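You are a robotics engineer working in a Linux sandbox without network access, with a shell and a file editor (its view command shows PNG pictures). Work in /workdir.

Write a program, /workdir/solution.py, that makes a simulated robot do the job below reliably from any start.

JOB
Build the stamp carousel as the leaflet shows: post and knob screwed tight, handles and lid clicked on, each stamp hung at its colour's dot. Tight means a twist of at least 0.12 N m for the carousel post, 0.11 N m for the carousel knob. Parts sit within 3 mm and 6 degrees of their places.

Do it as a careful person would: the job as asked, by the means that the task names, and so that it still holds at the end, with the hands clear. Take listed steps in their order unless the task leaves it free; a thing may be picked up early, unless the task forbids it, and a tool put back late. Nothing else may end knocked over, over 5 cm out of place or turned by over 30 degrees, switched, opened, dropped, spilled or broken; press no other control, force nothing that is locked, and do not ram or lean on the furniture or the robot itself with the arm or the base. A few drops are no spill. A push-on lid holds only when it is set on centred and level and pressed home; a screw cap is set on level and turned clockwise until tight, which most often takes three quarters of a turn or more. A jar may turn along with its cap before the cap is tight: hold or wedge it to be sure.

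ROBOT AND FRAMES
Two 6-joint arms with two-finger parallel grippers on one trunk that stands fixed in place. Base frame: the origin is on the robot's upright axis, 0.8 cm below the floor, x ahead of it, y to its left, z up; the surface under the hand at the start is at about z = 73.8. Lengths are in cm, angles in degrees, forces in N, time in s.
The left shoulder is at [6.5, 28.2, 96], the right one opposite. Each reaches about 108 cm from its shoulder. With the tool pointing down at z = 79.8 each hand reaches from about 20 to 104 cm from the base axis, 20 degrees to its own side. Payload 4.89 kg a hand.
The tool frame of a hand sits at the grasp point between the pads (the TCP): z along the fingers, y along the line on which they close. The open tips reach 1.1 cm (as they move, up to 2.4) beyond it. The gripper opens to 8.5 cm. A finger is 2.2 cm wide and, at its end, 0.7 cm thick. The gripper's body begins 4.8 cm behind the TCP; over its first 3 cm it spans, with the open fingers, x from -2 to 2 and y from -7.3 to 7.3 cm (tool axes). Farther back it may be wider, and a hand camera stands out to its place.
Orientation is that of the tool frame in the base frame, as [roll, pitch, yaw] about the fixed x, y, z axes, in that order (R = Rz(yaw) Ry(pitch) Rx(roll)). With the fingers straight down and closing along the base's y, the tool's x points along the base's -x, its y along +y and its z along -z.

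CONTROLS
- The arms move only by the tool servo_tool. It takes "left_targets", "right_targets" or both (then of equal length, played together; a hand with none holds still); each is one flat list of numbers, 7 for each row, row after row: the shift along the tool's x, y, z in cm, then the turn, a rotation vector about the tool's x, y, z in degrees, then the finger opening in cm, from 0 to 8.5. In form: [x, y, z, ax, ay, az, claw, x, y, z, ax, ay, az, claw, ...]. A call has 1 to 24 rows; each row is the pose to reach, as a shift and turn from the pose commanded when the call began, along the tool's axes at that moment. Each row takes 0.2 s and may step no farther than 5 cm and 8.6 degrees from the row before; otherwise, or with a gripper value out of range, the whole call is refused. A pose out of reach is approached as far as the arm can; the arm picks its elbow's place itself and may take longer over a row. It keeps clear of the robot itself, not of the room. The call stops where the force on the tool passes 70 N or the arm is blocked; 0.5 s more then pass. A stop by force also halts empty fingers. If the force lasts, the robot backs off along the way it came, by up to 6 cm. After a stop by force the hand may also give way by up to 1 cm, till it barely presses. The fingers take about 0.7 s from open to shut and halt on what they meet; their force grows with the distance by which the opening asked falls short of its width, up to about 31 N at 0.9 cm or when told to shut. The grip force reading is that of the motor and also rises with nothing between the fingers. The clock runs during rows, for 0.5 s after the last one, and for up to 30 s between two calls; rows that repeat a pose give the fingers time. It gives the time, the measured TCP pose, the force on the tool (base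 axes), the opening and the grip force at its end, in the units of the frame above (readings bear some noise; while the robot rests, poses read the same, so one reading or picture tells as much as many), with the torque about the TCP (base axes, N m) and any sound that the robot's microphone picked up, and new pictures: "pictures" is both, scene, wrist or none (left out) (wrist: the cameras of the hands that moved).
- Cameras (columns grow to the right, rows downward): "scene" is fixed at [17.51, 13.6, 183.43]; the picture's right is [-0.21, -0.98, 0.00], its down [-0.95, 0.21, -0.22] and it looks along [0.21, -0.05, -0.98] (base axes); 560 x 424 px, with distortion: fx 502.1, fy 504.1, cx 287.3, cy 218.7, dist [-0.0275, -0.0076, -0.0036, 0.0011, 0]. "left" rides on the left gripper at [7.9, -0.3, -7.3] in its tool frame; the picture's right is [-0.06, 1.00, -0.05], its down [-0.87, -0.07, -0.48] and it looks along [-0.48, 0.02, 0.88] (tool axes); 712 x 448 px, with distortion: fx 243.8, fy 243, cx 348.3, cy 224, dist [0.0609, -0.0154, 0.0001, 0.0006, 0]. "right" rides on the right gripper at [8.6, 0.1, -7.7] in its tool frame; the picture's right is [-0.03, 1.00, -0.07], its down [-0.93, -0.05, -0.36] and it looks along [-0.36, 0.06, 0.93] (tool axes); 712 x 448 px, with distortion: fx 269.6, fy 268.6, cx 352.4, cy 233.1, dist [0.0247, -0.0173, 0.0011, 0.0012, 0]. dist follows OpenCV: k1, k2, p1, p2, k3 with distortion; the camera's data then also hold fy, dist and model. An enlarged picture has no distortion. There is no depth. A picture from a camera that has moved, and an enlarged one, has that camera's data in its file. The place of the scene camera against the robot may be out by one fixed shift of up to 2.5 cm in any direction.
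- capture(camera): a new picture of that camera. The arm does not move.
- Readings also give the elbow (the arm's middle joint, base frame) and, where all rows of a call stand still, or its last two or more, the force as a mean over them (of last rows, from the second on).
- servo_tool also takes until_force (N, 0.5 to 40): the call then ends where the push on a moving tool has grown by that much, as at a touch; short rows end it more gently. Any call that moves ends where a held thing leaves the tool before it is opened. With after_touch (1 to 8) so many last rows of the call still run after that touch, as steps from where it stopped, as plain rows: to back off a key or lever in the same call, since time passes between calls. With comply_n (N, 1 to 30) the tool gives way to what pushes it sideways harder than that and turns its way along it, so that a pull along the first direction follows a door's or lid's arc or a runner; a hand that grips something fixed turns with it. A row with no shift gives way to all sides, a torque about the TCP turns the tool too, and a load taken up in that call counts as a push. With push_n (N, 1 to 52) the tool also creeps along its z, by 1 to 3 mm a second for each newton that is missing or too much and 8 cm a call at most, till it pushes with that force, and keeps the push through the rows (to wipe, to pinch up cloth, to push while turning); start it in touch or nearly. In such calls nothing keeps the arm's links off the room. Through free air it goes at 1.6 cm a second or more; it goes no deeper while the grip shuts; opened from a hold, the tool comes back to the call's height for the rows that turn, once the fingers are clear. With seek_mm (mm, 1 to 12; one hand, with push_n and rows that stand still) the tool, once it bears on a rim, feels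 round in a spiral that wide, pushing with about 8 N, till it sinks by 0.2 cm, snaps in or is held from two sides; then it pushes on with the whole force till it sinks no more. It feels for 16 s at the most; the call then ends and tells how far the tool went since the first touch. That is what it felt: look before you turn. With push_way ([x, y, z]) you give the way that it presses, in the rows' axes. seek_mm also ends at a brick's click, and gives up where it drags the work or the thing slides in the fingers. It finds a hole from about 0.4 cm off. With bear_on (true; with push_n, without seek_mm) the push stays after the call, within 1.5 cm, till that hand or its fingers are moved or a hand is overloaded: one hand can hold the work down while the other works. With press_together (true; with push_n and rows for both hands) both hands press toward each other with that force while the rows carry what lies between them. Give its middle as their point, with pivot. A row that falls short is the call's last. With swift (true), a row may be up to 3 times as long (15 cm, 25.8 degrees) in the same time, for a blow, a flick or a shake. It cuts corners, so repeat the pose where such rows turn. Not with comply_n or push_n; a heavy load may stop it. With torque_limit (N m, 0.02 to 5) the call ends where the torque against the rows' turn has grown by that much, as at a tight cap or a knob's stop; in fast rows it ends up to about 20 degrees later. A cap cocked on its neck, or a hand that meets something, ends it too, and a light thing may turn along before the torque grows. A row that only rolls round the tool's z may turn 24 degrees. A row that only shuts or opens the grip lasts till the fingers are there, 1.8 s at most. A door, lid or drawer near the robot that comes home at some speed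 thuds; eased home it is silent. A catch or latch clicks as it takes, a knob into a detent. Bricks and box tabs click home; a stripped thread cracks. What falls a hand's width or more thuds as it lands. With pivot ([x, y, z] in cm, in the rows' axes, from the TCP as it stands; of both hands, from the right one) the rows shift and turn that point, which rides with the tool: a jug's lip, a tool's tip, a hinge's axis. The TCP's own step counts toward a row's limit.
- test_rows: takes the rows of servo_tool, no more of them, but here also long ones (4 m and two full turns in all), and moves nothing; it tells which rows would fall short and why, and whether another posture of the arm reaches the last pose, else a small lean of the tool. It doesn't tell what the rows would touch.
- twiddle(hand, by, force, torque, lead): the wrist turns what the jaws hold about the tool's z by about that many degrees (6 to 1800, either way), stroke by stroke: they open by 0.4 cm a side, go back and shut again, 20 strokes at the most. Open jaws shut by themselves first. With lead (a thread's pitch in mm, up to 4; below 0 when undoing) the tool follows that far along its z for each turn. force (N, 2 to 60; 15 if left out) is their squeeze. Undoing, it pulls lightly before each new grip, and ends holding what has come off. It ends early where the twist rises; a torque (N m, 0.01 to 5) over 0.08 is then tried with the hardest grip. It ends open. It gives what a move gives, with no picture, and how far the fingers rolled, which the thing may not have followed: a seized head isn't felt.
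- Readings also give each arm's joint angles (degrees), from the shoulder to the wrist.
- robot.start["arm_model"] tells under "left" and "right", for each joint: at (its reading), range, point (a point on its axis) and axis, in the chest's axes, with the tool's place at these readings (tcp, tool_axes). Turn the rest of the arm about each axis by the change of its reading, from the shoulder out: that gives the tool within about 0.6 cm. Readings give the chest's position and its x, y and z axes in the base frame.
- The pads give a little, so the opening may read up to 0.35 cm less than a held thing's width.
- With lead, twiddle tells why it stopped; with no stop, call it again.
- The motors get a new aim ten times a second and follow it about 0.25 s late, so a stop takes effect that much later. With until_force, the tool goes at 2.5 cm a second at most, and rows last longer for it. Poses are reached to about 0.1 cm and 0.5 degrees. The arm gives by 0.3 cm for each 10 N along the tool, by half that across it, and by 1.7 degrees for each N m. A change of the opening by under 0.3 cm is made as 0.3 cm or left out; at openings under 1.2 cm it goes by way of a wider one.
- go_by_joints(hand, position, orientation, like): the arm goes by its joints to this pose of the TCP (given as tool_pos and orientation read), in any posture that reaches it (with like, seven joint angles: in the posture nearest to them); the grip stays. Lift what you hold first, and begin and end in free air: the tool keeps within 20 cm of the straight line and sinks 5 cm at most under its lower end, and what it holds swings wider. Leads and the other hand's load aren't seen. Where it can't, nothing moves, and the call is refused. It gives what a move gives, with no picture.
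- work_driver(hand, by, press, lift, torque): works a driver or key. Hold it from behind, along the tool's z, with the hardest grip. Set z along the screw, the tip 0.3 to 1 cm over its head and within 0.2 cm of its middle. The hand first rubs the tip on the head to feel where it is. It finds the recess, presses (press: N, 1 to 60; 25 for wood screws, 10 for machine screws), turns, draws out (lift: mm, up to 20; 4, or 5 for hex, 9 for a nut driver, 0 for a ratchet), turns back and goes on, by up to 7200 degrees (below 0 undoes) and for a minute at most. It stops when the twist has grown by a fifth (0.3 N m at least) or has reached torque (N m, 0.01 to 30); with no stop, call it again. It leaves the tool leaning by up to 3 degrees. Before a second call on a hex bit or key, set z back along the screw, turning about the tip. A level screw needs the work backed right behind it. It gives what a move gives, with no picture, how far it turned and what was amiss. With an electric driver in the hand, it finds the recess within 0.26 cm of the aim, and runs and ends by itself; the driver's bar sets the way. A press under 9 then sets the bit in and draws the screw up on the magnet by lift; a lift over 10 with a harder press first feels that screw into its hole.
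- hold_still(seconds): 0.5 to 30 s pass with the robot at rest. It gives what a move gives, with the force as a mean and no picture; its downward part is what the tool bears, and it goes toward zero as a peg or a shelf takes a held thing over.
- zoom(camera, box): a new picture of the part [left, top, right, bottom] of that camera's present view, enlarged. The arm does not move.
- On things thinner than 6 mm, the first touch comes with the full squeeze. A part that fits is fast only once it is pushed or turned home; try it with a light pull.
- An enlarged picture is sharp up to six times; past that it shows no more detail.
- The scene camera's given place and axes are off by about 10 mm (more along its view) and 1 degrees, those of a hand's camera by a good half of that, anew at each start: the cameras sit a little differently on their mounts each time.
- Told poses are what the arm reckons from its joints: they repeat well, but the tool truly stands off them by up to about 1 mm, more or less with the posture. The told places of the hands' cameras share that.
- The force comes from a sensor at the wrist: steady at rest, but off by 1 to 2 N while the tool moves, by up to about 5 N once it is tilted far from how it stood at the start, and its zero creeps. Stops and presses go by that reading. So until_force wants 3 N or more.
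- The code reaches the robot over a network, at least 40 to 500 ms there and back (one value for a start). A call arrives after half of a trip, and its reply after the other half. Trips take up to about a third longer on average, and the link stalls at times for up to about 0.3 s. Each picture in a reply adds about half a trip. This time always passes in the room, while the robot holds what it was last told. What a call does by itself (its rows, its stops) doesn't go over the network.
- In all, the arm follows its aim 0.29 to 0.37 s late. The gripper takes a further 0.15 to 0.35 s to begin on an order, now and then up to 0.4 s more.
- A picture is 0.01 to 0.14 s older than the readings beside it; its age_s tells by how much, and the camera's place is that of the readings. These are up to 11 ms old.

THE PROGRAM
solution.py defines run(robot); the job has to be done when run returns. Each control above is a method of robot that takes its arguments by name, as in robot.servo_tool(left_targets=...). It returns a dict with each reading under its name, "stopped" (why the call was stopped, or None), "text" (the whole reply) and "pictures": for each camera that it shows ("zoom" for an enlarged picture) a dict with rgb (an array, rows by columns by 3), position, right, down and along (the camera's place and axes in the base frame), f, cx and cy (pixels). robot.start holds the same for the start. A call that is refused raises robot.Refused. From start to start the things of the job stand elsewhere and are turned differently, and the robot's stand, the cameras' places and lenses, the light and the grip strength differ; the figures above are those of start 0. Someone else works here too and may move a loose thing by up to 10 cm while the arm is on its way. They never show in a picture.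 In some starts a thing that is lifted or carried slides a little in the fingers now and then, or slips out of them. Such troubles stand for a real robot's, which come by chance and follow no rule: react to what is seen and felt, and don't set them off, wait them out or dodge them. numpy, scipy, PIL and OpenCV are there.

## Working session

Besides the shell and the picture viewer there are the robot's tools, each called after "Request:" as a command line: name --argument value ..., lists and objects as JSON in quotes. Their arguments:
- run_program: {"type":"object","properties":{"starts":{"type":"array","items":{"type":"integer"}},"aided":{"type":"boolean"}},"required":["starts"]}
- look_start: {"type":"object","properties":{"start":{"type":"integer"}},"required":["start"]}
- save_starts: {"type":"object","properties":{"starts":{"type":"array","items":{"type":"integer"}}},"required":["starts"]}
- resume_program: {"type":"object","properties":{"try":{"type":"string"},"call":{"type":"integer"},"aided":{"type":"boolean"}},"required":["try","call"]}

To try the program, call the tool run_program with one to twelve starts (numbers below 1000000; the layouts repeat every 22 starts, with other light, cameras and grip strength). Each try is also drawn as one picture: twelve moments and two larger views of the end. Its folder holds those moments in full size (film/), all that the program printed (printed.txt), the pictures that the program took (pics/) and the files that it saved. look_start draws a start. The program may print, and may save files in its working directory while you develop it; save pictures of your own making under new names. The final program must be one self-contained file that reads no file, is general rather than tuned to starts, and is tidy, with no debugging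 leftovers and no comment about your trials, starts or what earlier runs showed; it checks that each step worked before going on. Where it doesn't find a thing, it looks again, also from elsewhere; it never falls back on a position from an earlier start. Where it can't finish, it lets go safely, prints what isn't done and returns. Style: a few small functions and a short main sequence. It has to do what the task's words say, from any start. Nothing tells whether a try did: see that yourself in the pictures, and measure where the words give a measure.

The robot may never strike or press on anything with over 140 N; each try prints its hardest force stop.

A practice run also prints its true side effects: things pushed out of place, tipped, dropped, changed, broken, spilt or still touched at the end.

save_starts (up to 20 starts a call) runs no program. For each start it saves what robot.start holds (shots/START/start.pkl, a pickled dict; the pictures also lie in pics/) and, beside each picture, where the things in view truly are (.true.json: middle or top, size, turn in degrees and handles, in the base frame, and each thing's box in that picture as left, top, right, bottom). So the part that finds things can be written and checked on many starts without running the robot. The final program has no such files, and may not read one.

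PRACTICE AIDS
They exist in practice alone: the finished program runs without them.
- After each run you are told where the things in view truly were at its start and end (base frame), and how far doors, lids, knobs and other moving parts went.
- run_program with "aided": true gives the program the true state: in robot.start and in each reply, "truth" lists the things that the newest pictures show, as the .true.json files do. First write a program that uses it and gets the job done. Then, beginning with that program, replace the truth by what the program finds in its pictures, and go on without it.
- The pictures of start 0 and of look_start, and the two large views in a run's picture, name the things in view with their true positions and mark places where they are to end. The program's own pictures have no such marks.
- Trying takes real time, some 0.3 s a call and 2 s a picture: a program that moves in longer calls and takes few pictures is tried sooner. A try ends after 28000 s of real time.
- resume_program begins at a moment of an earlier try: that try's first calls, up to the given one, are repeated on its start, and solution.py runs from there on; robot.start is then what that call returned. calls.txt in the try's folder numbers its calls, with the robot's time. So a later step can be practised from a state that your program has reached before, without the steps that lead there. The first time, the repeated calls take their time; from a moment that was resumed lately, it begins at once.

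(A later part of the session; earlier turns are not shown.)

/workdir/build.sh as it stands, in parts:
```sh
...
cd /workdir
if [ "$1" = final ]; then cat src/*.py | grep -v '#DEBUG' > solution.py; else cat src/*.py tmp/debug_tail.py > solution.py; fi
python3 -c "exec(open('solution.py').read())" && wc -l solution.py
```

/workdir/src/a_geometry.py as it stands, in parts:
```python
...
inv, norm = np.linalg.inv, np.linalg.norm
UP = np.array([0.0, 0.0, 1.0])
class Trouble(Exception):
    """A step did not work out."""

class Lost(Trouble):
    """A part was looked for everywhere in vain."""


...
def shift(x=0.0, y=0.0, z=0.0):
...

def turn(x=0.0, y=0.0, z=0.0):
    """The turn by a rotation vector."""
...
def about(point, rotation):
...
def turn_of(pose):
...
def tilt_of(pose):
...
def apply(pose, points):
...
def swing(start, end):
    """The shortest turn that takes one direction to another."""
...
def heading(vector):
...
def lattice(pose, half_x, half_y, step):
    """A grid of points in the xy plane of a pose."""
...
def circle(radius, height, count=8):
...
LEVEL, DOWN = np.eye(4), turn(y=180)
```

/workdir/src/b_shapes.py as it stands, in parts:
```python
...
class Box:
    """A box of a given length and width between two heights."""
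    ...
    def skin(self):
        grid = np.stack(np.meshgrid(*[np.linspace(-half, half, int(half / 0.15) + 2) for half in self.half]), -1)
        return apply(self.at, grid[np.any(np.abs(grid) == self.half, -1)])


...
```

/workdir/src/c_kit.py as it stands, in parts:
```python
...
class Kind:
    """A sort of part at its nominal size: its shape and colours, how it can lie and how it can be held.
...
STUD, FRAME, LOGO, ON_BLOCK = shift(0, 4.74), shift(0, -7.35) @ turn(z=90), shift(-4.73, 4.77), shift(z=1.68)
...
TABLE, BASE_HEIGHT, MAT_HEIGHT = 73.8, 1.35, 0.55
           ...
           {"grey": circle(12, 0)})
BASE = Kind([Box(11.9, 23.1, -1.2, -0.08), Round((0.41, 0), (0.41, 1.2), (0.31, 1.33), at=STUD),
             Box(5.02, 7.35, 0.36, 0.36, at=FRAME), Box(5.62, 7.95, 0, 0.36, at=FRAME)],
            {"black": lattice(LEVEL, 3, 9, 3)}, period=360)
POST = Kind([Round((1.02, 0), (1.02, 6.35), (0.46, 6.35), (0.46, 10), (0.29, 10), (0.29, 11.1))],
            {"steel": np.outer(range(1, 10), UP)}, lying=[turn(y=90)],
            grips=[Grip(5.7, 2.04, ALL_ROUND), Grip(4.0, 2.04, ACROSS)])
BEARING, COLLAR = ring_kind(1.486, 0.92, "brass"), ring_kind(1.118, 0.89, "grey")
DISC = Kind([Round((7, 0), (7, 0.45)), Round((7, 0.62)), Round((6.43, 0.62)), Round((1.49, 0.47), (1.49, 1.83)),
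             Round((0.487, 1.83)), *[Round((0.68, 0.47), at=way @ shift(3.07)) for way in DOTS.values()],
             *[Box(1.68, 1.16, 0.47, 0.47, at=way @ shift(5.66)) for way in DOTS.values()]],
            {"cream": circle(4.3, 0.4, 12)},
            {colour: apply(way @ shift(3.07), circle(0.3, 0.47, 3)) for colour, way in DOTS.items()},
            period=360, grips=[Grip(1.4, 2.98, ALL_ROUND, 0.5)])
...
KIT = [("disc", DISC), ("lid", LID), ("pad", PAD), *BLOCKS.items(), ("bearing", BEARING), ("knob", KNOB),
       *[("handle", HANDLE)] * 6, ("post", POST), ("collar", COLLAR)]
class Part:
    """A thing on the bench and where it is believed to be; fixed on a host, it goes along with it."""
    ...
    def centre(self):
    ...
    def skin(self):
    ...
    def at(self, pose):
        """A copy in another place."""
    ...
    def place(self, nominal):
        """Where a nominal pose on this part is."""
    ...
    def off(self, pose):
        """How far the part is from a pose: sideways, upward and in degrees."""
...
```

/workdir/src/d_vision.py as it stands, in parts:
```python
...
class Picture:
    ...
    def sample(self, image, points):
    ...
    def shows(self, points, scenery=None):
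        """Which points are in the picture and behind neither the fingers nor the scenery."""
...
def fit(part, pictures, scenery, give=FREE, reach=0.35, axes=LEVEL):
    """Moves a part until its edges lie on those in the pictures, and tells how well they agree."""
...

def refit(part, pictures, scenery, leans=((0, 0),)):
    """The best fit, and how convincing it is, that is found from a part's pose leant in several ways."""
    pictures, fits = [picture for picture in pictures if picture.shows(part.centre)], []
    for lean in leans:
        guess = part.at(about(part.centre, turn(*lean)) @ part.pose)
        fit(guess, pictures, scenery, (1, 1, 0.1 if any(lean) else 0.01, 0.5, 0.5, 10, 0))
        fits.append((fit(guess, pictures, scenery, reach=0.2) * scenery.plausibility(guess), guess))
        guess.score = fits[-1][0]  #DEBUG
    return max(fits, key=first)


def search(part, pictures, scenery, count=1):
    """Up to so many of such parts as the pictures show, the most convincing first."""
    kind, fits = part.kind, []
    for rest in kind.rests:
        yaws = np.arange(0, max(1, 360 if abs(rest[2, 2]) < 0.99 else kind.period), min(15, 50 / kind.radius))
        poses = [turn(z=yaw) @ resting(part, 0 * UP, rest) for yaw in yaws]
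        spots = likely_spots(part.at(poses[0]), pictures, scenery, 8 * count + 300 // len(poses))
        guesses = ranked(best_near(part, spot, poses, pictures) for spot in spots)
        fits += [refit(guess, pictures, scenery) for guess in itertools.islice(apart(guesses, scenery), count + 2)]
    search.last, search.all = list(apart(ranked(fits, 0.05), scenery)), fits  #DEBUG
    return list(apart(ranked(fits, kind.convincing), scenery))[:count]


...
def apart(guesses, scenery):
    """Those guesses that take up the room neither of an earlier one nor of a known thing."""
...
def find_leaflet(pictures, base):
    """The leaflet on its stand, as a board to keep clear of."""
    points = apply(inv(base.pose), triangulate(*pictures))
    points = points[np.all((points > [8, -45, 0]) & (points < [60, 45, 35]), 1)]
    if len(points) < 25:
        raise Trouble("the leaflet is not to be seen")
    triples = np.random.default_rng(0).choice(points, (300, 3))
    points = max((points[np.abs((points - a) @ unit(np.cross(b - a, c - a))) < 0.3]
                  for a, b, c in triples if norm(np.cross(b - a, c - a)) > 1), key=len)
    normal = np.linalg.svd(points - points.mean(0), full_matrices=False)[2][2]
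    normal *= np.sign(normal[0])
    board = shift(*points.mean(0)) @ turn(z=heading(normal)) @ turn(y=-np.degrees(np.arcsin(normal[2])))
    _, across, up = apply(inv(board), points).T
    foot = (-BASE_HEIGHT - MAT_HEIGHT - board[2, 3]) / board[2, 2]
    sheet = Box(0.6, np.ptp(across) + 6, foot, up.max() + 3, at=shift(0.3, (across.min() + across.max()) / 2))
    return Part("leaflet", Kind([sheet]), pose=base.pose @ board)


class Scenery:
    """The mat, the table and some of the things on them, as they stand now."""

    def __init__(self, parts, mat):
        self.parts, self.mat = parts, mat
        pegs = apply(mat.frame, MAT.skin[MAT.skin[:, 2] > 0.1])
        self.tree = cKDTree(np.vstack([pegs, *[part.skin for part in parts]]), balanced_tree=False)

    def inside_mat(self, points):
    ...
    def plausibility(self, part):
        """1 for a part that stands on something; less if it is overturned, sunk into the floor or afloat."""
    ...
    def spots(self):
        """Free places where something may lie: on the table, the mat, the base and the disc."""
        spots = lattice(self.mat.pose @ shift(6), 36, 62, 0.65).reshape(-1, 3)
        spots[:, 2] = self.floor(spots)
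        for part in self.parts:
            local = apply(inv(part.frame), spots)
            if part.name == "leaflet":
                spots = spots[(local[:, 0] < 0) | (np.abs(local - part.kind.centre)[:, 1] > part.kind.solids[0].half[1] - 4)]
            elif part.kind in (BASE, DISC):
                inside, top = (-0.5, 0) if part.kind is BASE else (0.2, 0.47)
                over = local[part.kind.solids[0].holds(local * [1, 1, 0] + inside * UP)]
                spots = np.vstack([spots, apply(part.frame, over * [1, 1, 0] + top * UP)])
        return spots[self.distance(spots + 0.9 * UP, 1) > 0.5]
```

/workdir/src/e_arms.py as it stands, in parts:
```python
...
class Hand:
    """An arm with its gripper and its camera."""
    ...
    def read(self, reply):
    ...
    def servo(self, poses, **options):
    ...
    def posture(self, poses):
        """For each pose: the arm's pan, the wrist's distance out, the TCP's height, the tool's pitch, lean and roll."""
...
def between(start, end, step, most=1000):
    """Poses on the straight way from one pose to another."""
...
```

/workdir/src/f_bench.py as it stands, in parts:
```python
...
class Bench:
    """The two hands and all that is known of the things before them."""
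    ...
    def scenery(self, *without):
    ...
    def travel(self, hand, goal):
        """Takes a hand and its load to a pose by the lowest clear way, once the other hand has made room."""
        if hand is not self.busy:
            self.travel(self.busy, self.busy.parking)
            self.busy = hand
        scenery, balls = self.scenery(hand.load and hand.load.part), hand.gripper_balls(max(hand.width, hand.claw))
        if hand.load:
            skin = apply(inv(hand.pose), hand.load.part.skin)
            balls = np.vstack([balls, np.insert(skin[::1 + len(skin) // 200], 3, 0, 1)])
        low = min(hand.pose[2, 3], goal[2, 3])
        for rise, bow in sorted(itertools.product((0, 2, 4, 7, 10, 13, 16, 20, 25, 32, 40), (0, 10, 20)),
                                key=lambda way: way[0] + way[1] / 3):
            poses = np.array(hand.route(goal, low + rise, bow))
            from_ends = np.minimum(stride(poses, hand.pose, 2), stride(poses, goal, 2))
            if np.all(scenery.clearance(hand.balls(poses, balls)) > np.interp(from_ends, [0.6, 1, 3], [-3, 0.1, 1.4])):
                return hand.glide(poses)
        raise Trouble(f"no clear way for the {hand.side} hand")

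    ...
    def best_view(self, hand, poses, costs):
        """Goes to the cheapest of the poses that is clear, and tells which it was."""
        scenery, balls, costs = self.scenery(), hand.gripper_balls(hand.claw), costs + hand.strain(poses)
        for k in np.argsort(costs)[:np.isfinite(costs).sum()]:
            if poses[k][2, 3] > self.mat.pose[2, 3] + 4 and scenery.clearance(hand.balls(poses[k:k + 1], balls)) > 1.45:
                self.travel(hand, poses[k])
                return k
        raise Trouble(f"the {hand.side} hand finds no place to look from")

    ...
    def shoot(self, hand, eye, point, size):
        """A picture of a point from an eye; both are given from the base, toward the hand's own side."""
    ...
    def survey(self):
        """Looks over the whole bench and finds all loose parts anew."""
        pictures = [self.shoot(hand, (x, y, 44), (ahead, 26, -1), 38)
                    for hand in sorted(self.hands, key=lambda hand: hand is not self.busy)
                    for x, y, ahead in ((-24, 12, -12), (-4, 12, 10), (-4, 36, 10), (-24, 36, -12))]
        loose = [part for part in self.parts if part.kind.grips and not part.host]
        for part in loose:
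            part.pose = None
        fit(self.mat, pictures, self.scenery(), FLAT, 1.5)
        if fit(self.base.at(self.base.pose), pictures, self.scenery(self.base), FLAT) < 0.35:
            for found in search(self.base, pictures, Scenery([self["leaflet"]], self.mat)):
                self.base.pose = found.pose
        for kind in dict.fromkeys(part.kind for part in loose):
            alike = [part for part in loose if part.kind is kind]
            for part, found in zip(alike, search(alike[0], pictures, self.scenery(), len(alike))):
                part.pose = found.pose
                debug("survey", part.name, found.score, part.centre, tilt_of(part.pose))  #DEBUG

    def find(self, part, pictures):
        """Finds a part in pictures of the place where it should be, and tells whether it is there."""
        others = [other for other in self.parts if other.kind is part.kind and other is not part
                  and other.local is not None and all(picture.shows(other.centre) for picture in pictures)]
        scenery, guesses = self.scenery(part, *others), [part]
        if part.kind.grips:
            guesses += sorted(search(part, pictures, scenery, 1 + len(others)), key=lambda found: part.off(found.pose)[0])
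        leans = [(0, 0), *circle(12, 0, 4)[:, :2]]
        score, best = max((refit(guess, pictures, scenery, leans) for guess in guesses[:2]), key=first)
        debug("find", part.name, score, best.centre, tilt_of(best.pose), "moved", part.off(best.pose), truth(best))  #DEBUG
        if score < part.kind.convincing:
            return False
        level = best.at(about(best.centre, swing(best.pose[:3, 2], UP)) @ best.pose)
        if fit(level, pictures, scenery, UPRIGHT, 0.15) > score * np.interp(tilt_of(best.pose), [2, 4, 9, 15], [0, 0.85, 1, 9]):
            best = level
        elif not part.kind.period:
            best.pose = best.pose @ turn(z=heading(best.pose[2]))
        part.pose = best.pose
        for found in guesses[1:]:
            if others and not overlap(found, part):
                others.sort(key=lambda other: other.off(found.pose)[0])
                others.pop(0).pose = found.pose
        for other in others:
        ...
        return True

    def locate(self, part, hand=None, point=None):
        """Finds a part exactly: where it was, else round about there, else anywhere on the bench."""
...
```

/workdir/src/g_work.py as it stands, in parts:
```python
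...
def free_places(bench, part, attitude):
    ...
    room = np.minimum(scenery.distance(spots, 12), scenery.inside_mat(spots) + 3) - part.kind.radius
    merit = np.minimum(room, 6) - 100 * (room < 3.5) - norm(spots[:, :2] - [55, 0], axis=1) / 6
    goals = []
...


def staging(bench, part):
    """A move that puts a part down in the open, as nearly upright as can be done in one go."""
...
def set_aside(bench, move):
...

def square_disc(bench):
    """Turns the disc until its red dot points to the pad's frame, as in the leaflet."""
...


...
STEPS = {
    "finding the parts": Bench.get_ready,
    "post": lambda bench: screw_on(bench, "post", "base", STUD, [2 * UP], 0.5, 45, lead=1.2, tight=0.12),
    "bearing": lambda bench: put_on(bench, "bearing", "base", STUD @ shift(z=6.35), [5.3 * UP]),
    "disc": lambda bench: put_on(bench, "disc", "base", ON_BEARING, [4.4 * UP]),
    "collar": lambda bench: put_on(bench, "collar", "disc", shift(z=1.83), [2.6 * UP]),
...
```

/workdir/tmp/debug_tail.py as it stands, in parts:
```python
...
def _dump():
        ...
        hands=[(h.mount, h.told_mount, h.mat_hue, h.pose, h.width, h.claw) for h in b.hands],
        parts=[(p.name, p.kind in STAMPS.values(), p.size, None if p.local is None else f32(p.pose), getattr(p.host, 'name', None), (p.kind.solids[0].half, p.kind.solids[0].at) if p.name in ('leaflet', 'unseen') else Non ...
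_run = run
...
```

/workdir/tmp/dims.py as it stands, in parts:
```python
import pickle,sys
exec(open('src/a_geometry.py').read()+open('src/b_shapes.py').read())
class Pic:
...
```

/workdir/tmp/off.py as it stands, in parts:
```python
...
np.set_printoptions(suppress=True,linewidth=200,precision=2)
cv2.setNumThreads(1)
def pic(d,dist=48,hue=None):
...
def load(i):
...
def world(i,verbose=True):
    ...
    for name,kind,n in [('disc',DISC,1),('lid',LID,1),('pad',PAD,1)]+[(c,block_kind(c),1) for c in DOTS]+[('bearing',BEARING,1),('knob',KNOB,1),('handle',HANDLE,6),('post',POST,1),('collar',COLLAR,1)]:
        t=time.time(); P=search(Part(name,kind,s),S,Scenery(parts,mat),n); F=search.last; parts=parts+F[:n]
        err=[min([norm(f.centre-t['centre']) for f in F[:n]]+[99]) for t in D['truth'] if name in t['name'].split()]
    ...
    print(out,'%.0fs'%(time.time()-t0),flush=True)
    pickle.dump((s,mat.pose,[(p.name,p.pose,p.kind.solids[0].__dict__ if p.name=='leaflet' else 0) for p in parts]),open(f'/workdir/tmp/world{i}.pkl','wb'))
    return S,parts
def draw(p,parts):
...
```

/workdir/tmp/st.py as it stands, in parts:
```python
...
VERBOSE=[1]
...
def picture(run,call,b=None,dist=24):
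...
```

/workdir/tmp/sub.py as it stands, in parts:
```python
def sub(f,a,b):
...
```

```bash
cd /workdir && cat > tmp/dry.py <<'E'
"""dry run of the planner on tmp/world{i}.pkl with perfect vision and no physics"""
exec(open('/workdir/tmp/st.py').read())
LOG=[]
def debug(*a):
    if a[0]=='plan': LOG.append(a)
    if VERBOSE[0]>1: print(*map(_fmt,a))
ROWS=[0]
def _servo(self,poses,**o):
    P=np.array([self.pose,*poses]); assert len(poses)<=24; m=inv(P[:-1])@P[1:]
    assert norm(m[:,:3,3],axis=1).max()<4.9 and norm(turn_of(m),axis=1).max()<8.4,(norm(m[:,:3,3],axis=1).max(),norm(turn_of(m),axis=1).max())
    ROWS[0]+=len(poses); self.pose=poses[-1]; self.width=max(self.claw,self.holding); return 'x' if 'torque_limit' in o else None
def _feel(self,goal,force=4.0):
    self.trail.append(self.pose); self.servo([*between(self.pose,shift(z={5:0,4:.7,3:.4}[force])@goal,.15,22)]); return force<5
def _push(self,force,**o):
    if force>20: self.heard+='snap'
Hand.servo,Hand.feel,Hand.push,Hand.holding=_servo,_feel,_push,0
Hand.call=lambda *a,**k:'rose'; Hand.photo=lambda *a:None; Bench.find=lambda *a:True
confirm=lambda b,h,p:p.pose; in_hand=lambda b,h:h.load.part.local; fit=lambda *a,**k:1
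_pick,_let=pick,let_go; OUT=[]
def pick(b,m):
    m.hand.holding=m.width; a=LOG[-1]; P=np.array(a[-1])
    OUT.append(f"{m.part.name[:3]}{'' if m.goal.host else '*'}{m.hand.side[0].upper()}{a[3]:.0f}"+('' if m.gap>1 else 'g')+('/' if m.goal.host and tilt_of(m.goal.pose@m.grasp@DOWN)>20 else '')); return _pick(b,m)
def let_go(h,*a): _let(h,*a); h.holding=0
def make(i):
    s,mat,parts=pickle.load(open(f'/workdir/tmp/world{i}.pkl','rb'))
    b=Bench(types.SimpleNamespace(start=pickle.load(open(f'/workdir/shots/{i}/start.pkl','rb')))); b.mat.size,b.mat.local=s,mat; K=dict(KIT,base=BASE)
    for name,pose,box in parts:
        if box: h=box['half']; b.parts.append(Part(name,Kind([Box(2*h[0],2*h[1],-h[2],h[2],at=box['at'])]),1,pose)); continue
        p=Part(name,K[name],s,pose); b.parts.append(p)
        if tilt_of(pose)<7 or tilt_of(pose)>120: p.pose=about(p.centre,swing(p.pose[:3,2],UP))@p.pose
        elif not p.kind.period: p.pose=p.pose@turn(z=heading(p.pose[2]))
    b.base=b['base']; sc=b.scenery()
    for p in b.parts[2:]: p.pose=shift(z=-np.quantile(p.skin[:,2]-(mat[2,3]-.55*(sc.inside_mat(p.skin)<0)),.003))@p.pose
    for h in b.hands: h.pose=h.parking
    return b
def dry(b,steps):
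    for name in steps:
        try:
            b.tried,b.left.heard,b.right.heard=[],'',''; STEPS[name](b)
        except Trouble as t: OUT.append(f'FAIL {name}: {t}'); break
if __name__=='__main__':
    for i in map(int,sys.argv[1:]):
        t=time.time(); OUT.clear(); ROWS[0]=0; dry(make(i),list(STEPS)[1:]); print(i,*OUT,'%ds rows %d'%(time.time()-t,ROWS[0]),flush=True)
E
cat > tmp/par.sh <<'E'
#!/bin/bash
# par.sh script args... : splits args over 2 processes
s=$1; shift; a=(); b=(); k=0; for x in "$@"; do if ((k++%2)); then b+=($x); else a+=($x); fi; done
export OMP_NUM_THREADS=1 OPENBLAS_NUM_THREADS=1
python3 $s ${a[@]} > /workdir/tmp/o1.txt 2>&1 & python3 $s ${b[@]} > /workdir/tmp/o2.txt 2>&1; wait; cat /workdir/tmp/o1.txt /workdir/tmp/o2.txt
E
chmod +x tmp/par.sh; tmp/par.sh tmp/dry.py 0 1 2 3 4 5 6 7 8 9 10 11
```

```text
0 posL0 beaL2 disL1 colL1 knoL0 hanR3/ greL2 red*R1 hanR3/ redR2 blu*R1 hanR3/ bluR2 ora*R2 hanR3/ oraR2 hanR6/ purR2 hanR3/ yelR2 padL2 lid*L4 lidL2 12s rows 5867
2 posL0 beaL1 disL1 colL2 knoL0 gre*R0 hanR0 greL2 hanL0 redL2 hanR3/ bluL2 hanR4/ oraL3 han*R4 hanR3/ purL2 han*R5 hanR3/ yelL2 padL3 lidL1 13s rows 5894
4 posL0 beaL1 disL1 colL1 knoL0 gre*R1 hanR0 greR2 red*R0 hanR4/ redR2 hanR5/ bluR2 hanR4/ oraR2 FAIL purple stamp: no clear way for the right hand 8s rows 3758
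6 posL0 beaL1 disL0 colL2 knoL0 gre*L3 hanL5/ greL2 hanR4/ redL2 hanR3/ bluR3 hanR5/ oraR2 hanR3/ purL2 hanR3/ yelR2 padL3 lidL4 11s rows 5668
8 posL0 beaL1 disL0 colL2 knoL0 gre*R1 hanR3/ greR2 hanR3/ redR2 han*L9 hanL1 bluR2 ora*R1 han*R2 hanR3/ oraR2 hanR5/ purL2 han*R4 hanR0 yelR2 padL2 lidL2 14s rows 6027
10 posL0 beaL1 disL0 colL1 knoL0 gre*R0 hanR0 greL2 red*R5 hanR0 redR2 han*R5 hanR0 bluL2 han*R0 hanR3/ oraL2 pur*R0 han*R0 hanR3/ purR2 FAIL yellow stamp: there is no way to take hold of the handle 11s rows 4712
1 posL0 beaL1 disL0 colL1 knoL0 hanR4/ greL2 red*R0 hanR4/ redR2 han*R1 hanR3/ bluR2 han*R2 hanR3/ oraL2 pur*L0 han*R6 hanR0 purR2 han*R0 hanR3/ yelR2 padL2 lidL1 14s rows 6003
3 posL0 beaL1 disL1 colL2 knoL0 hanR4/ greL2 hanR5/ redR3 hanR5/ bluL2 han*L8 hanL0 oraL2 pur*L0 han*R1 hanR3/ purL1 FAIL yellow stamp: there is no way to take hold of the handle 10s rows 4581
5 posL0 beaL1 disL0 colL1 knoL0 hanR0 greR2 hanR5/ redR2 hanR3/ bluR2 hanR3/ oraR2 pur*R0 hanR2/ purR2 hanR3/ yelR2 padL2 lidL1 11s rows 5543
7 posL0 beaL1 disL0 colL1 knoL0 hanR5/ greL2 hanR5/ redR2 hanR5/ bluL2 hanR3/ oraR3 hanL3/ purL2 yel*R0 hanL0 yelL2 padL2 lidL1 11s rows 5523
9 posL0 beaL1 disL0 FAIL collar: there is no way to take hold of the collar 2s rows 754
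11 posL0 beaL1 disL1 colL1 knoL0 hanR3/ greR2 hanR3/ redR2 hanR3/ bluR2 ora*R1 hanR5/ oraR2 hanR5/ purL2 yel*R2 han*R0 hanR3/ yelR2 padL2 lidL4/ 13s rows 5911
```

```bash
cd /workdir && cat > tmp/d2.py <<'E'
exec(open('/workdir/tmp/dry.py').read().split("if __name__")[0])
import traceback
def top(b,c,size=30):
    im=np.full((400,400,3),255,np.uint8)
    for p in [b.mat,*b.parts]:
        S=p.skin if p is not b.mat else p.skin[(p.kind.skin[:,2]>.1)|(b.scenery().inside_mat(p.skin)<.1)]
        for q in S[np.argsort(S[:,2])]:
            h=int(np.clip((q[2]-b.mat.pose[2,3])*20,0,255)); cv2.circle(im,(int(200-(q[1]-c[1])*400/size),int(200-(q[0]-c[0])*400/size)),2,(255-h,80,h),-1)
    return im
ims=[]
for i in map(int,sys.argv[1:]):
    b=make(i)
    try:
        for name in list(STEPS)[1:]:
            b.tried,b.left.heard,b.right.heard=[],'',''; STEPS[name](b)
    except Trouble as t:
        tb=traceback.extract_tb(sys.exc_info()[2]); p=b['collar'] if name=='collar' else b['handle']
        print(i,name,t,[f.name for f in tb][2:],p.centre,tilt_of(p.pose),p.pose[:3,2],b.busy.posture(b.busy.pose),OUT[-1],LOG[-1][-1]); ims.append(top(b,p.centre))
cv2.imwrite('/workdir/tmp/m.png',np.hstack(ims))
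E
python3 tmp/d2.py 4 10 3 9
```

```text
4 purple stamp no clear way for the right hand ['make_stamp', 'click_on', 'set_on', 'locate', 'look', 'best_view', 'travel'] [ 64.78 -20.47  74.51] 84.12459851489164 [ 0.83 -0.55  0.1 ] [[ 2.35 74.17 81.54 23.11 -0.37 29.41]] oraR2 [[-3.0, 70.0, 76.0, 50.0, 25.0, -19.0], [21.0, 26.0, 81.0, -20.0, 23.0, 47.0]]
10 yellow stamp there is no way to take hold of the handle ['make_stamp', 'click_on', 'set_on'] [105.51 -23.56  73.13] 83.91471560125483 [ 0.47 -0.87  0.11] [[  7.14  79.36  86.82  -9.16 -25.59 -59.01]] purR2 [[12.0, 52.0, 80.0, -0.0, 0.0, 48.0], [25.0, 73.0, 84.0, 0.0, 0.0, -25.0]]
3 yellow stamp there is no way to take hold of the handle ['make_stamp', 'click_on', 'set_on'] [105.33 -15.21  73.7 ] 85.20370450315272 [ 0.29 -0.95  0.08] [[ 13.39  75.78  95.82 -35.21   1.55 -30.13]] purL1 [[-21.0, 63.0, 81.0, -0.0, 0.0, 6.0], [-12.0, 70.0, 85.0, 0.0, 0.0, -9.0]]
9 collar there is no way to take hold of the collar ['put_on', 'set_on'] [89.44  1.3  73.25] 0.0 [-0. -0.  1.] [[-23.69  73.77  87.98 -31.93   5.25  29.18]] disL0 [[3.0, 70.0, 76.0, -0.0, 0.0, 2.0], [-17.0, 73.0, 85.0, 0.0, 0.0, -31.0]]
```

View /workdir/tmp/m.png

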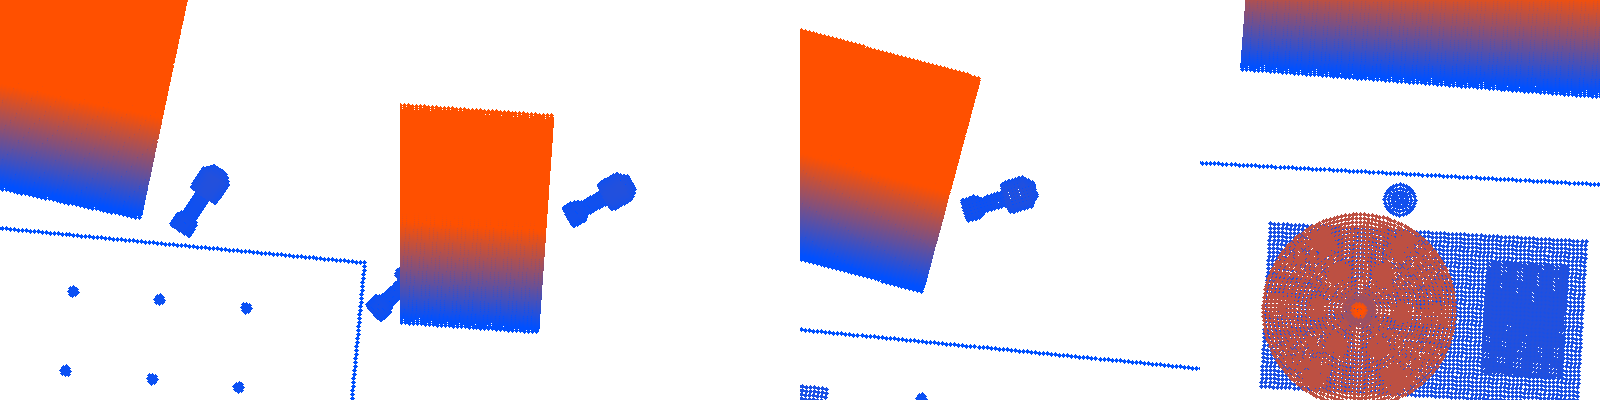

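```bash
cd /workdir && cat > tmp/dd4.py <<'E'
import sys
exec(open('/workdir/tmp/off.py').read().split("if __name__")[0])
I=[]
for i in map(int,sys.argv[1:]):
    D,S,base,hue,sc=load(i); L=[pic(p,hue=hue['l']) for p in D['leaf']]; lf=find_leaflet(L,base)
    I.append(np.hstack([draw(p,[lf]) for p in (L[1],S[6],S[7])]))
    print(lf.kind.solids[0].half*2)
cv2.imwrite('/workdir/tmp/m.png',cv2.resize(np.vstack(I),None,fx=.75,fy=.75,interpolation=cv2.INTER_AREA))
E
python3 tmp/dd4.py 3 10
```

```text
[ 0.6  46.65 32.04]
[ 0.6  45.53 31.58]
```

View /workdir/tmp/m.png

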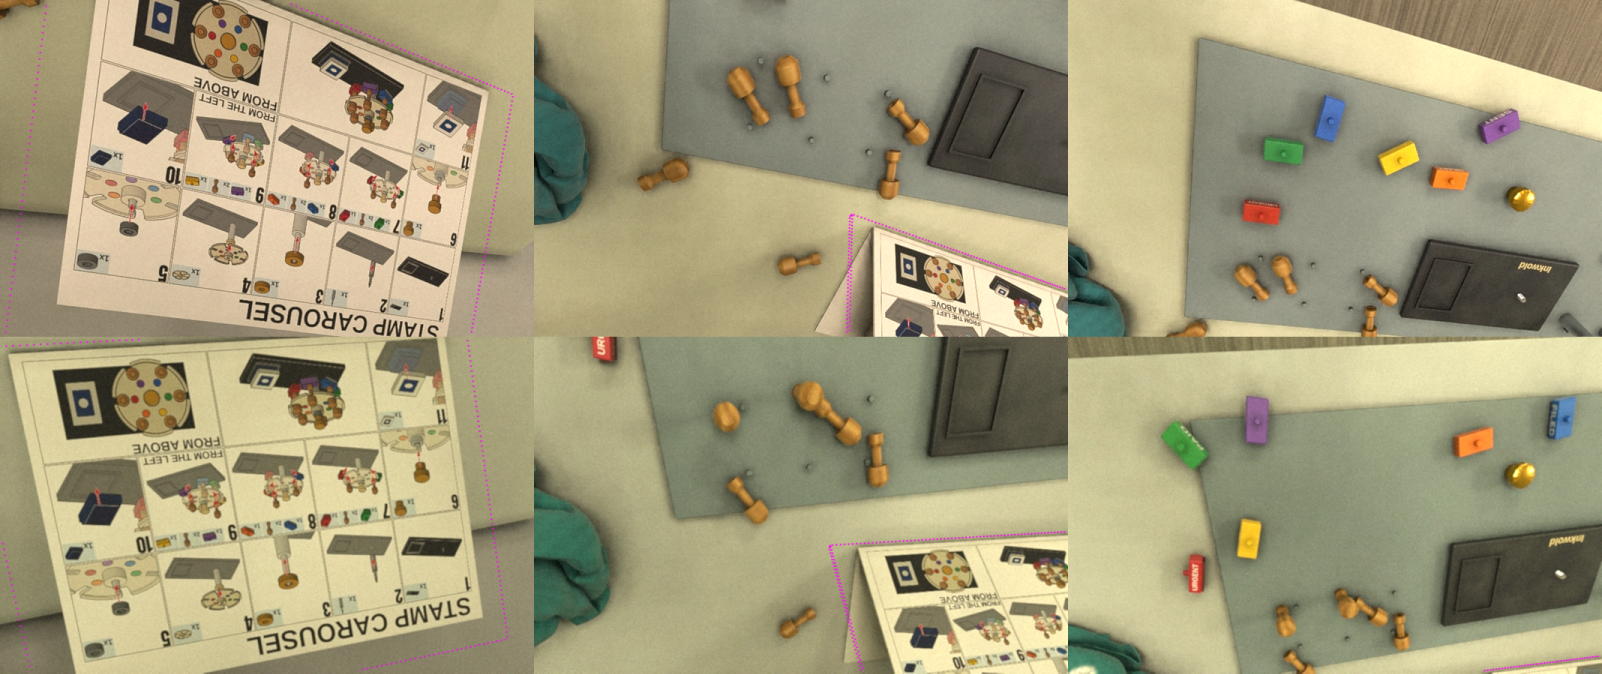

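```bash
cd /workdir && cat > tmp/dd4.py <<'E'
import sys
exec(open('/workdir/tmp/off.py').read().split("if __name__")[0])
from scipy.signal import find_peaks
for i in map(int,sys.argv[1:]):
    D,S,base,hue,sc=load(i); L=[pic(p,hue=hue['l']) for p in D['leaf']]; lf=find_leaflet(L,base)
    c=lf.pose@shift(0,*lf.kind.centre[1:])@turn(y=-90)
    g=lattice(c,19,25,.05); G=np.mean([p.sample(p.log,g) for p in L],0)
    a=norm(np.gradient(np.median(G[150:-150],0),axis=0),axis=1); b=norm(np.gradient(np.median(G[:,150:-150],1),axis=0),axis=1)
    f=lambda a,h:[round(k*.05-h,1) for k in find_peaks(a,height=.006,distance=8)[0] if abs(k*.05-h)>h*.55]
    r=inv(base.pose)@lf.pose@shift(0,*lf.kind.centre[1:])
    print(i,'%.3f'%base.size,np.array(f(a,25)),np.array(f(b,19)),r[:3,3],turn_of(r))
E
tmp/par.sh tmp/dd4.py 0 1 2 3 4 5 6 7 8 9 10 11
```

```text
0 0.997 [-18.4 -17.6 -15.4 -14.8 -14.4 -14.   14.4  15.4  16.2  17.2  17.6  20.   20.6  21.   22.1] [-16.4 -15.4 -14.6 -14.  -13.6 -13.2 -12.8 -12.2 -11.8 -11.3 -10.5  10.7  11.5  12.5  13.   13.5  14.3  14.7  15.2  15.8  16.2  16.7  17.2  18. ] [26.61  6.28 11.76] [ 1.75 29.94 -6.53]
2 1.007 [-21.8 -21.3 -20.4 -18.2 -17.7 -17.2 -16.8 -16.  -15.6 -14.8 -14.   13.8  14.8  15.4  16.   17.6  18.2  19.   19.7  21.5  22.   23.1  24.3] [-17.6 -16.5 -15.4 -14.6 -14.  -13.3 -12.8 -12.  -11.4 -10.6  11.   11.4  11.8  12.4  12.8  13.2  13.9] [27.07  6.18 12.06] [ 2.63 29.91 -9.81]
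4 1.003 [-21.2 -20.8 -19.9 -17.7 -17.3 -16.8 -16.3 -15.6 -15.1 -14.1  14.   14.4  14.8  19.2  20.1  20.9] [-16.6 -15.8 -15.  -14.4 -13.8 -13.  -12.6 -12.  -11.5 -11.   11.   11.9  12.9  13.4  13.9] [22.97 -1.27 12.4 ] [ 1.7  30.08 -6.31]
6 1.020 [-24.4 -21.6 -20.8 -20.1 -19.5 -19.  -18.2 -17.8 -17.2 -16.5 -16.  -15.1 -14.7 -14.2  17.1  17.6  18.4  19.2] [-16.3 -15.3 -14.7 -13.9 -13.3 -12.6 -12.1 -11.8 -11.  -10.5  10.8  11.8  12.3  12.8  13.8] [26.54 -6.4  11.99] [-0.46 30.04  1.73]
8 1.018 [-21.6 -19.7 -19.3 -18.9 -17.8 -17.3 -16.7 -16.2 -15.2 -14.6 -14.1  14.1  15.1  15.5  17.6] [-16.3 -15.4 -14.6 -13.9 -13.4 -12.7 -12.  -11.6 -11.1 -10.7  11.   11.6  12.1  13.1] [25.51 -6.61 11.68] [ 0.91 30.05 -3.39]
10 0.990 [-22.8 -19.4 -18.5 -16.4 -15.9 -15.4 -14.9 -14.3 -13.9  14.5  15.   15.8  16.4  18.2  18.7  19.5  20.2] [-15.2 -14.4 -13.8 -13.1 -12.6 -11.8 -11.   11.2  12.1  12.7  13.2] [24.85  0.05 11.79] [ 0.97 29.86 -3.63]
1 1.023 [-22.3 -21.6 -21.2 -20.4 -19.9 -18.1 -17.6 -17.2 -16.7 -15.8 -15.4 -14.8 -13.9  13.8  14.6  15.2  16.5  16.9  18.5  18.8  19.9  20.7] [-17.  -15.8 -15.  -14.4 -13.8 -13.  -12.2 -11.4 -11.   11.   11.7  12.   13.1  13.6  14.2] [26.    0.61 12.3 ] [-0.34 29.92  1.25]
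3 1.016 [-21.  -20.  -19.2 -17.  -16.5 -16.1 -15.7 -15.  -14.6  14.   15.1  16.7  17.7  18.2  18.7  19.1  19.8] [-16.2 -15.3 -14.5 -13.9 -13.4 -12.7 -11.9 -11.1 -10.6  11.2  12.2  13.2] [25.79  3.6  11.97] [ 2.49 29.99 -9.29]
5 1.006 [-21.4 -20.6 -19.8 -19.  -18.4 -18.  -17.5 -17.1 -16.4 -16.  -15.3 -14.5 -13.9  16.2  17.1  17.8] [-16.4 -16.  -15.1 -14.5 -13.8 -13.2 -12.6 -11.8 -11.  -10.5  10.5  11.   11.9  12.4  13. ] [25.47 -5.13 11.59] [ 0.26 29.98 -0.98]
7 1.001 [-23.9 -23.2 -19.6 -18.9 -18.4 -17.  -16.6 -16.2 -15.6 -15.2 -14.6 -14.2  14.2  15.2  16.3  18.4  19.1  19.9  20.4  21.1] [-15.1 -14.4 -13.8 -13.2 -12.6 -12.  -11.5 -10.8  11.2  12.2  12.7  13.2] [26.46 -2.2  11.82] [-5.37 29.9  19.88]
9 1.025 [-21.6 -20.6 -19.6 -19.  -17.6 -17.  -16.4 -15.9 -15.4 -14.7 -14.3 -13.9  14.   14.6  15.   15.4  16.2  22.2] [-15.4 -14.8 -14.  -13.4 -12.8 -12.4 -12.  -11.1 -10.6  11.   11.8  12.2  12.9  13.9] [25.18 -5.29 11.96] [ 0.31 30.04 -1.16]
11 1.001 [-24.5 -22.6 -20.5 -19.6 -17.4 -17.  -16.5 -16.  -15.3 -14.8 -13.8  16.8  18.5  19.8  20.6] [-17.8 -15.4 -14.8 -13.9 -13.3 -12.6 -11.8 -11.1 -10.7  11.   11.6  12.   13.   13.4  14.1] [27.17  0.49 11.92] [ 2.13 30.09 -7.9 ]
```

```bash
cd /workdir && cat > tmp/dd4.py <<'E'
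import sys
exec(open('/workdir/tmp/off.py').read().split("if __name__")[0])
I=[]
for i in map(int,sys.argv[1:]):
    D,S,base,hue,sc=load(i); L=[pic(p,hue=hue['l']) for p in D['leaf']]; lf=find_leaflet(L,base)
    c=lf.pose@shift(0,*lf.kind.centre[1:])@turn(y=-90)
    g=lattice(c,18,25,.125)[::-1]; W=[p.shows(g)[...,None]*(1 if p in L else .05)+1e-6 for p in L+S]
    G=np.ascontiguousarray(np.uint8(sum(w*p.sample(p.rgb,g) for w,p in zip(W,L+S))/sum(W))[:,::-1,::-1])
    for x in (-21,21): G[::4,int(200+8*x)]=(255,0,255)
    cv2.putText(G,'%d %.1f'%(i,lf.kind.solids[0].half[1]*2-6),(250,20),0,.6,(0,0,255),2)
    I.append(G)
cv2.imwrite('/workdir/tmp/m.png',np.vstack([np.hstack(I[k:k+3]) for k in range(0,len(I),3)]))
E
python3 tmp/dd4.py 0 2 3 6 9 10
```

```text
(no output)
```

View /workdir/tmp/m.png

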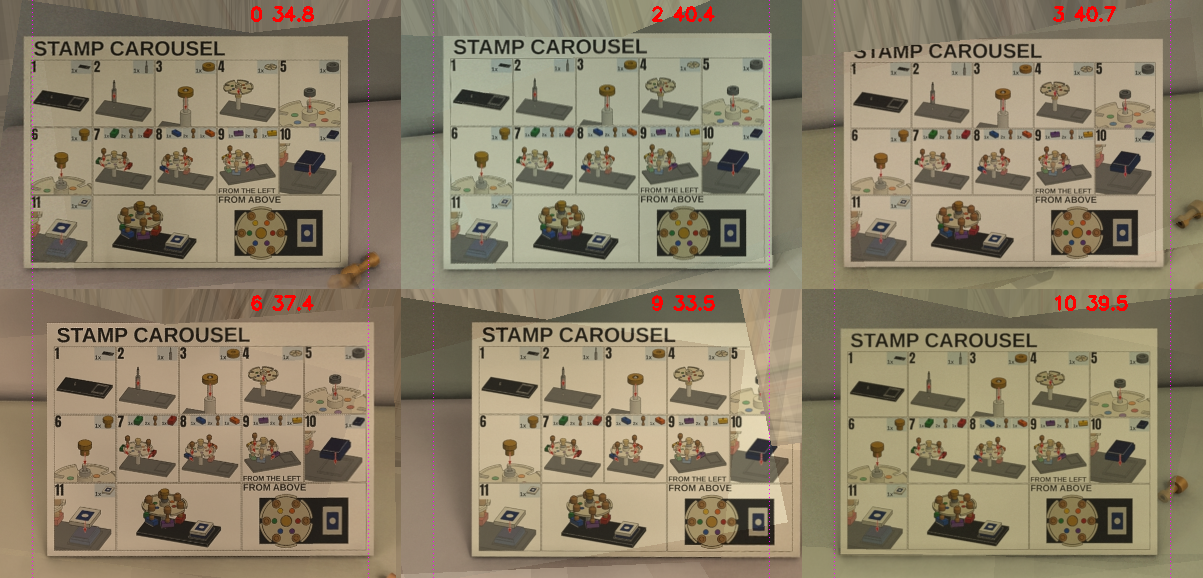

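```bash
cd /workdir && PYTHONPATH=tmp python3 - <<'E'
from sub import *
A='src/e_arms.py'; B='src/f_bench.py'; W='src/g_work.py'; K='src/c_kit.py'; V='src/d_vision.py'
sub(K,'''BASE = Kind(''','''SHEET = Kind([Box(0, *rectangle) for rectangle in
              ((40.3, 0, 28.7), (38.5, 0.7, 25.9), (38.5, 9.1, 17.5), (23.1, 9.1, 25.9), (7.7, 9.1, 25.9))])
STAND = Kind([Box(0, 40.7, -0.5, 29.5), *[Box(13, 0, 0, 29, at=shift(6.5, y)) for y in (-20.2, 20.2)]])
BASE = Kind(''')
sub('src/b_shapes.py','''        grid = np.stack(np.meshgrid(*[np.linspace(-half, half, int(half / 0.15) + 2) for half in self.half]), -1)
''','''        grid = np.stack(np.meshgrid(*[np.linspace(-half, half, int(half / 0.15 + 1.99)) for half in self.half]), -1)
''')
sub(V,'''"""The leaflet on its stand, as a board to keep clear of."""''','''"""The leaflet on its stand: first the plane of its print, then its outline in that plane."""''')
between(V,'''    _, across, up = apply(inv(board)''','''class Scenery''','''    foot = (0.4 - BASE_HEIGHT - MAT_HEIGHT - board[2, 3]) / board[2, 2]
    guesses = [Part("sheet", SHEET, pose=base.pose @ board @ shift(0, aside, foot)) for aside in np.arange(-8, 8, 0.8)]
    sheet = max(guesses, key=lambda guess: fit(guess, pictures, None, (1, 1, 1, 0.5, 0.5, 1, 0.02), 0.7))
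    debug("leaflet", fit(sheet, pictures, None), sheet.size, (inv(base.pose @ board @ shift(z=foot)) @ sheet.pose)[:3, 3])  #DEBUG
    return Part("leaflet", STAND, sheet.size, sheet.pose)


''')
between(V,'''            if part.name == "leaflet":''','''            elif part.kind in (BASE''','''            if part.kind is STAND:
                spots = spots[(local[:, 0] < 0) | (np.abs(local[:, 1]) > 20)]
''')
sub(W,'''def square_disc(bench):''','''def make_room(bench):
    """Moves away the loose parts that would be hard to get at once the disc hangs over them."""
    def too_near(part):
        return part.local is not None and norm((part.centre - bench.base.place(STUD)[:3, 3])[:2]) < 11

    for part in [part for part in bench.parts if part.kind.grips and part.kind not in (POST, BEARING, DISC)]:
        if too_near(part):
            bench.locate(part)
            if too_near(part) and (move := staging(bench, part)):
                set_aside(bench, move)


def square_disc(bench):''')
sub(W,'''    "post": lambda''','''    "making room": make_room,
    "post": lambda''')
sub(W,'''    merit = np.minimum(room, 6)''','''    room = np.minimum(room, norm(spots - bench.base.place(STUD)[:3, 3], axis=1) - 11)
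    merit = np.minimum(room, 6)''')
sub(B,'''                self.travel(hand, poses[k])
                return k
''','''                with suppress(NoWay):
                    self.travel(hand, poses[k])
                    return k
''')
sub(B,'raise Trouble(f"no clear way','raise NoWay(f"no clear way')
sub('src/a_geometry.py','''class Lost(''','''class NoWay(Trouble):
    """A hand cannot get to a pose."""


class Lost(''')
sub('tmp/off.py',"p.kind.solids[0].__dict__ if p.name=='leaflet' else 0","p.size")
sub('tmp/off.py',"cv2.setNumThreads(1)","cv2.setNumThreads(1); debug=print")
sub('tmp/off.py',"parts=parts+F[:n]","parts=parts+P")
sub('tmp/dry.py',"        if box: h=box['half']; b.parts.append(Part(name,Kind([Box(2*h[0],2*h[1],-h[2],h[2],at=box['at'])]),1,pose)); continue","        if name=='leaflet': b.parts.append(Part(name,STAND,box,pose)); continue")
sub('tmp/st.py',"K=dict(KIT,base=BASE)","K=dict(KIT,base=BASE,leaflet=STAND)")
sub('tmp/debug_tail.py',"p.name in ('leaflet', 'unseen')","p.name == 'unseen'")
E
tmp/par.sh tmp/off.py 0 1 2 3 4 5 6 7 8 9 10 11 | grep -v mat;  tmp/par.sh tmp/dry.py 0 1 2 3 4 5 6 7 8 9 10 11 | grep -o -e '^[0-9]* ' -e 'FAIL.*' -e '.*Error.*' | tr '\n' ' '
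```

```text
leaflet 0.35424394092703565 1.001262624160935 [-0.17  2.86  0.04]
leaflet 0.28081908528831706 1.0135778801247668 [-0.04  3.14  0.13]
leaflet 0.172836120081093 1.0130217073953713 [-0.07 -0.08  0.18]
leaflet 0.28714655313453 1.0111842891231198 [ 0.14 -2.84  0.12]
leaflet 0.34189725047541986 0.9876542871711362 [ 0.17 -4.5  -0.07]
leaflet 0.3443334632532673 0.9812926094922028 [-0.06  0.11  0.26]
leaflet 0.1775389892853853 1.0163934159974766 [ 0.13 -1.72  0.1 ]
leaflet 0.3009297569330351 0.9961104090438987 [0.09 1.66 0.09]
leaflet 0.20853386826149614 1.0035419452880816 [ 0.64 -2.04 -0.29]
leaflet 0.34759381875545675 0.9774039903485617 [-0.12 -3.1   0.46]
leaflet 0.29309267959738183 1.0138560803089893 [-0.06 -2.92  0.02]
leaflet 0.2773694787613262 1.0168092015717534 [0.18 0.94 0.04]
0  2  4  6  8  10  1  3                    
```

```bash
cd /workdir && tail -n 1 tmp/o1.txt; sed -n 2p tmp/o2.txt; tail -n 12 tmp/o2.txt
```

```text
10 posL0 beaL1 disL0 colL1 knoL0 gre*R0 hanR0 greL2 red*R5 hanR0 redR2 han*R5 hanR0 bluL2 han*R0 hanR3/ oraL2 pur*R0 han*R0 hanR3/ purR2 han*R4 hanR3/ yelR3 padL2 lidL2 11s rows 6115
3 posL0 beaL1 disL1 colL2 knoL0 hanR4/ greL2 hanR5/ redR3 hanR5/ bluL2 han*L8 hanL0 oraL2 pur*L0 han*R1 hanR3/ purL1 han*R4 hanR3/ yelL2 padL2 lidL2 12s rows 6003
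3 posL0 beaL1 disL1 colL2 knoL0 hanR4/ greL2 hanR5/ redR3 hanR5/ bluL2 han*L8 hanL0 oraL2 pur*L0 han*R1 hanR3/ purL1 han*R4 hanR3/ yelL2 padL2 lidL2 12s rows 6003
Traceback (most recent call last):
  File "/workdir/tmp/dry.py", line 43, in <module>
    t=time.time(); OUT.clear(); ROWS[0]=0; dry(make(i),list(STEPS)[1:]); print(i,*OUT,'%ds rows %d'%(time.time()-t,ROWS[0]),flush=True)
                                           ~~~^^^^^^^^^^^^^^^^^^^^^^^^^
  File "/workdir/tmp/dry.py", line 39, in dry
    b.tried,b.left.heard,b.right.heard=[],'',''; STEPS[name](b)
                                                 ~~~~~~~~~~~^^^
  File "<string>", line 1502, in hang_stamp
  File "<string>", line 1488, in make_stamp
  File "<string>", line 886, in __getitem__
StopIteration
```

```bash
cd /workdir && PYTHONPATH=tmp python3 - <<'E'
from sub import *
A='src/e_arms.py'; B='src/f_bench.py'; W='src/g_work.py'; K='src/c_kit.py'; V='src/d_vision.py'
between(V,'def refit(','def search(','''def refit(part, pictures, scenery, enough=1.0):
    """How convincing the best fit is that is found from a part's pose, leant in several ways, and that fit."""
    pictures, fits = [picture for picture in pictures if picture.shows(part.centre)], []
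    for lean in (0 * UP, *circle(12, 0, 4)):
        guess = part.at(about(part.centre, turn(*lean)) @ part.pose)
        fit(guess, pictures, scenery, (1, 1, 0.1 if any(lean) else 0.01, 0.5, 0.5, 10, 0))
        fits.append((fit(guess, pictures, scenery, reach=0.2) * scenery.plausibility(guess), guess))
        guess.score = fits[-1][0]  #DEBUG
        if fits[-1][0] > enough or fits[0][0] < 0.08:
            break
    return max(fits, key=first)


''')
sub(V,'''        fits += [refit(guess, pictures, scenery) for guess in itertools.islice(apart(guesses, scenery), count + 2)]
''','''        fits += [refit(guess, pictures, scenery, 0.33) for guess in list(apart(guesses, scenery))[:count + 2]]
''')
sub(B,'''        leans = [(0, 0), *circle(12, 0, 4)[:, :2]]
        score, best = max((refit(guess, pictures, scenery, leans)''','''        score, best = max((refit(guess, pictures, scenery)''')
sub(B,'''        pictures = [self.shoot(hand, (x, y, 44), (ahead, 26, -1), 38)''','''        pictures = [self.shoot(hand, self.random.uniform(-3, 3, 3) + (x, y, 43), (ahead, 26, -1), 38)''')
E
tmp/par.sh tmp/off.py 1 5 7 10 | grep mat; cat > tmp/dd4.py <<'E'
import sys
exec(open('/workdir/tmp/off.py').read().split("if __name__")[0])
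I=[]
for i in map(int,sys.argv[1:]):
    D,S,base,hue,sc=load(i); L=[pic(p,hue=hue['l']) for p in D['leaf']]; lf=find_leaflet(L,base); lf.kind=SHEET
    I.append(np.hstack([draw(p,[lf]) for p in L]))
cv2.imwrite('/workdir/tmp/m.png',cv2.resize(np.vstack(I),None,fx=.75,fy=.75,interpolation=cv2.INTER_AREA))
E
python3 tmp/dd4.py 4 1
```

```text
1 mat 0.09 | disc 64/0(64) | lid 90/0(34) | pad 63/41 | red 48/37 t12 | oran 58/38(14) 9s | yell 58/37(15) 10s | gree 46/38 | blue 57/35(14) | purp 34/30 t161 ERR[0.6] | bear 75/0(30) | knob 75/33(24) | hand 48,44,43,43,39,37/14(14) 9s | post 39/0(18) | coll 75/0(49) 77s
7 mat 0.15 | disc 62/0(62) | lid 87/0(33) | pad 59/34 | red 50/34(26) | oran 57/30(14) 9s | yell 61/39(17) | gree 52/35 t5(12) | blue 57/35(15) | purp 56/31 | bear 89/28(35) | knob 69/25(51) | hand 48,48,42,38,38,33/0(19) | post 47/0(22) | coll 75/0(38) 78s
5 mat 0.15 | disc 62/0(62) | lid 87/0(38) 9s | pad 60/36 | red 57/37 | oran 61/34(24) 9s | yell 57/41(18) | gree 48/38(6) | blue 61/35(13) | purp 48/42 t10 | bear 88/25(30) | knob 69/32(30) | hand 62,51,45,42,41,38/0(15) 8s | post 37/0(31) | coll 73/0(37) 75s
10 mat 0.14 | disc 64/0(64) | lid 88/0(35) | pad 64/31 | red 33/28 t89(18) | oran 60/38 t5(18) 11s | yell 52/40(17) 9s | gree 45/37 t11(10) | blue 59/41(8) | purp 59/35 | bear 88/0(31) | knob 68/26(23) | hand 65,61,44,39,37,35/0(10) | post 42/0(22) | coll 78/0(34) 78s
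leaflet 0.172836120081093 1.0130217073953713 [-0.07 -0.08  0.18]
leaflet 0.1775389892853853 1.0163934159974766 [ 0.13 -1.72  0.1 ]
```

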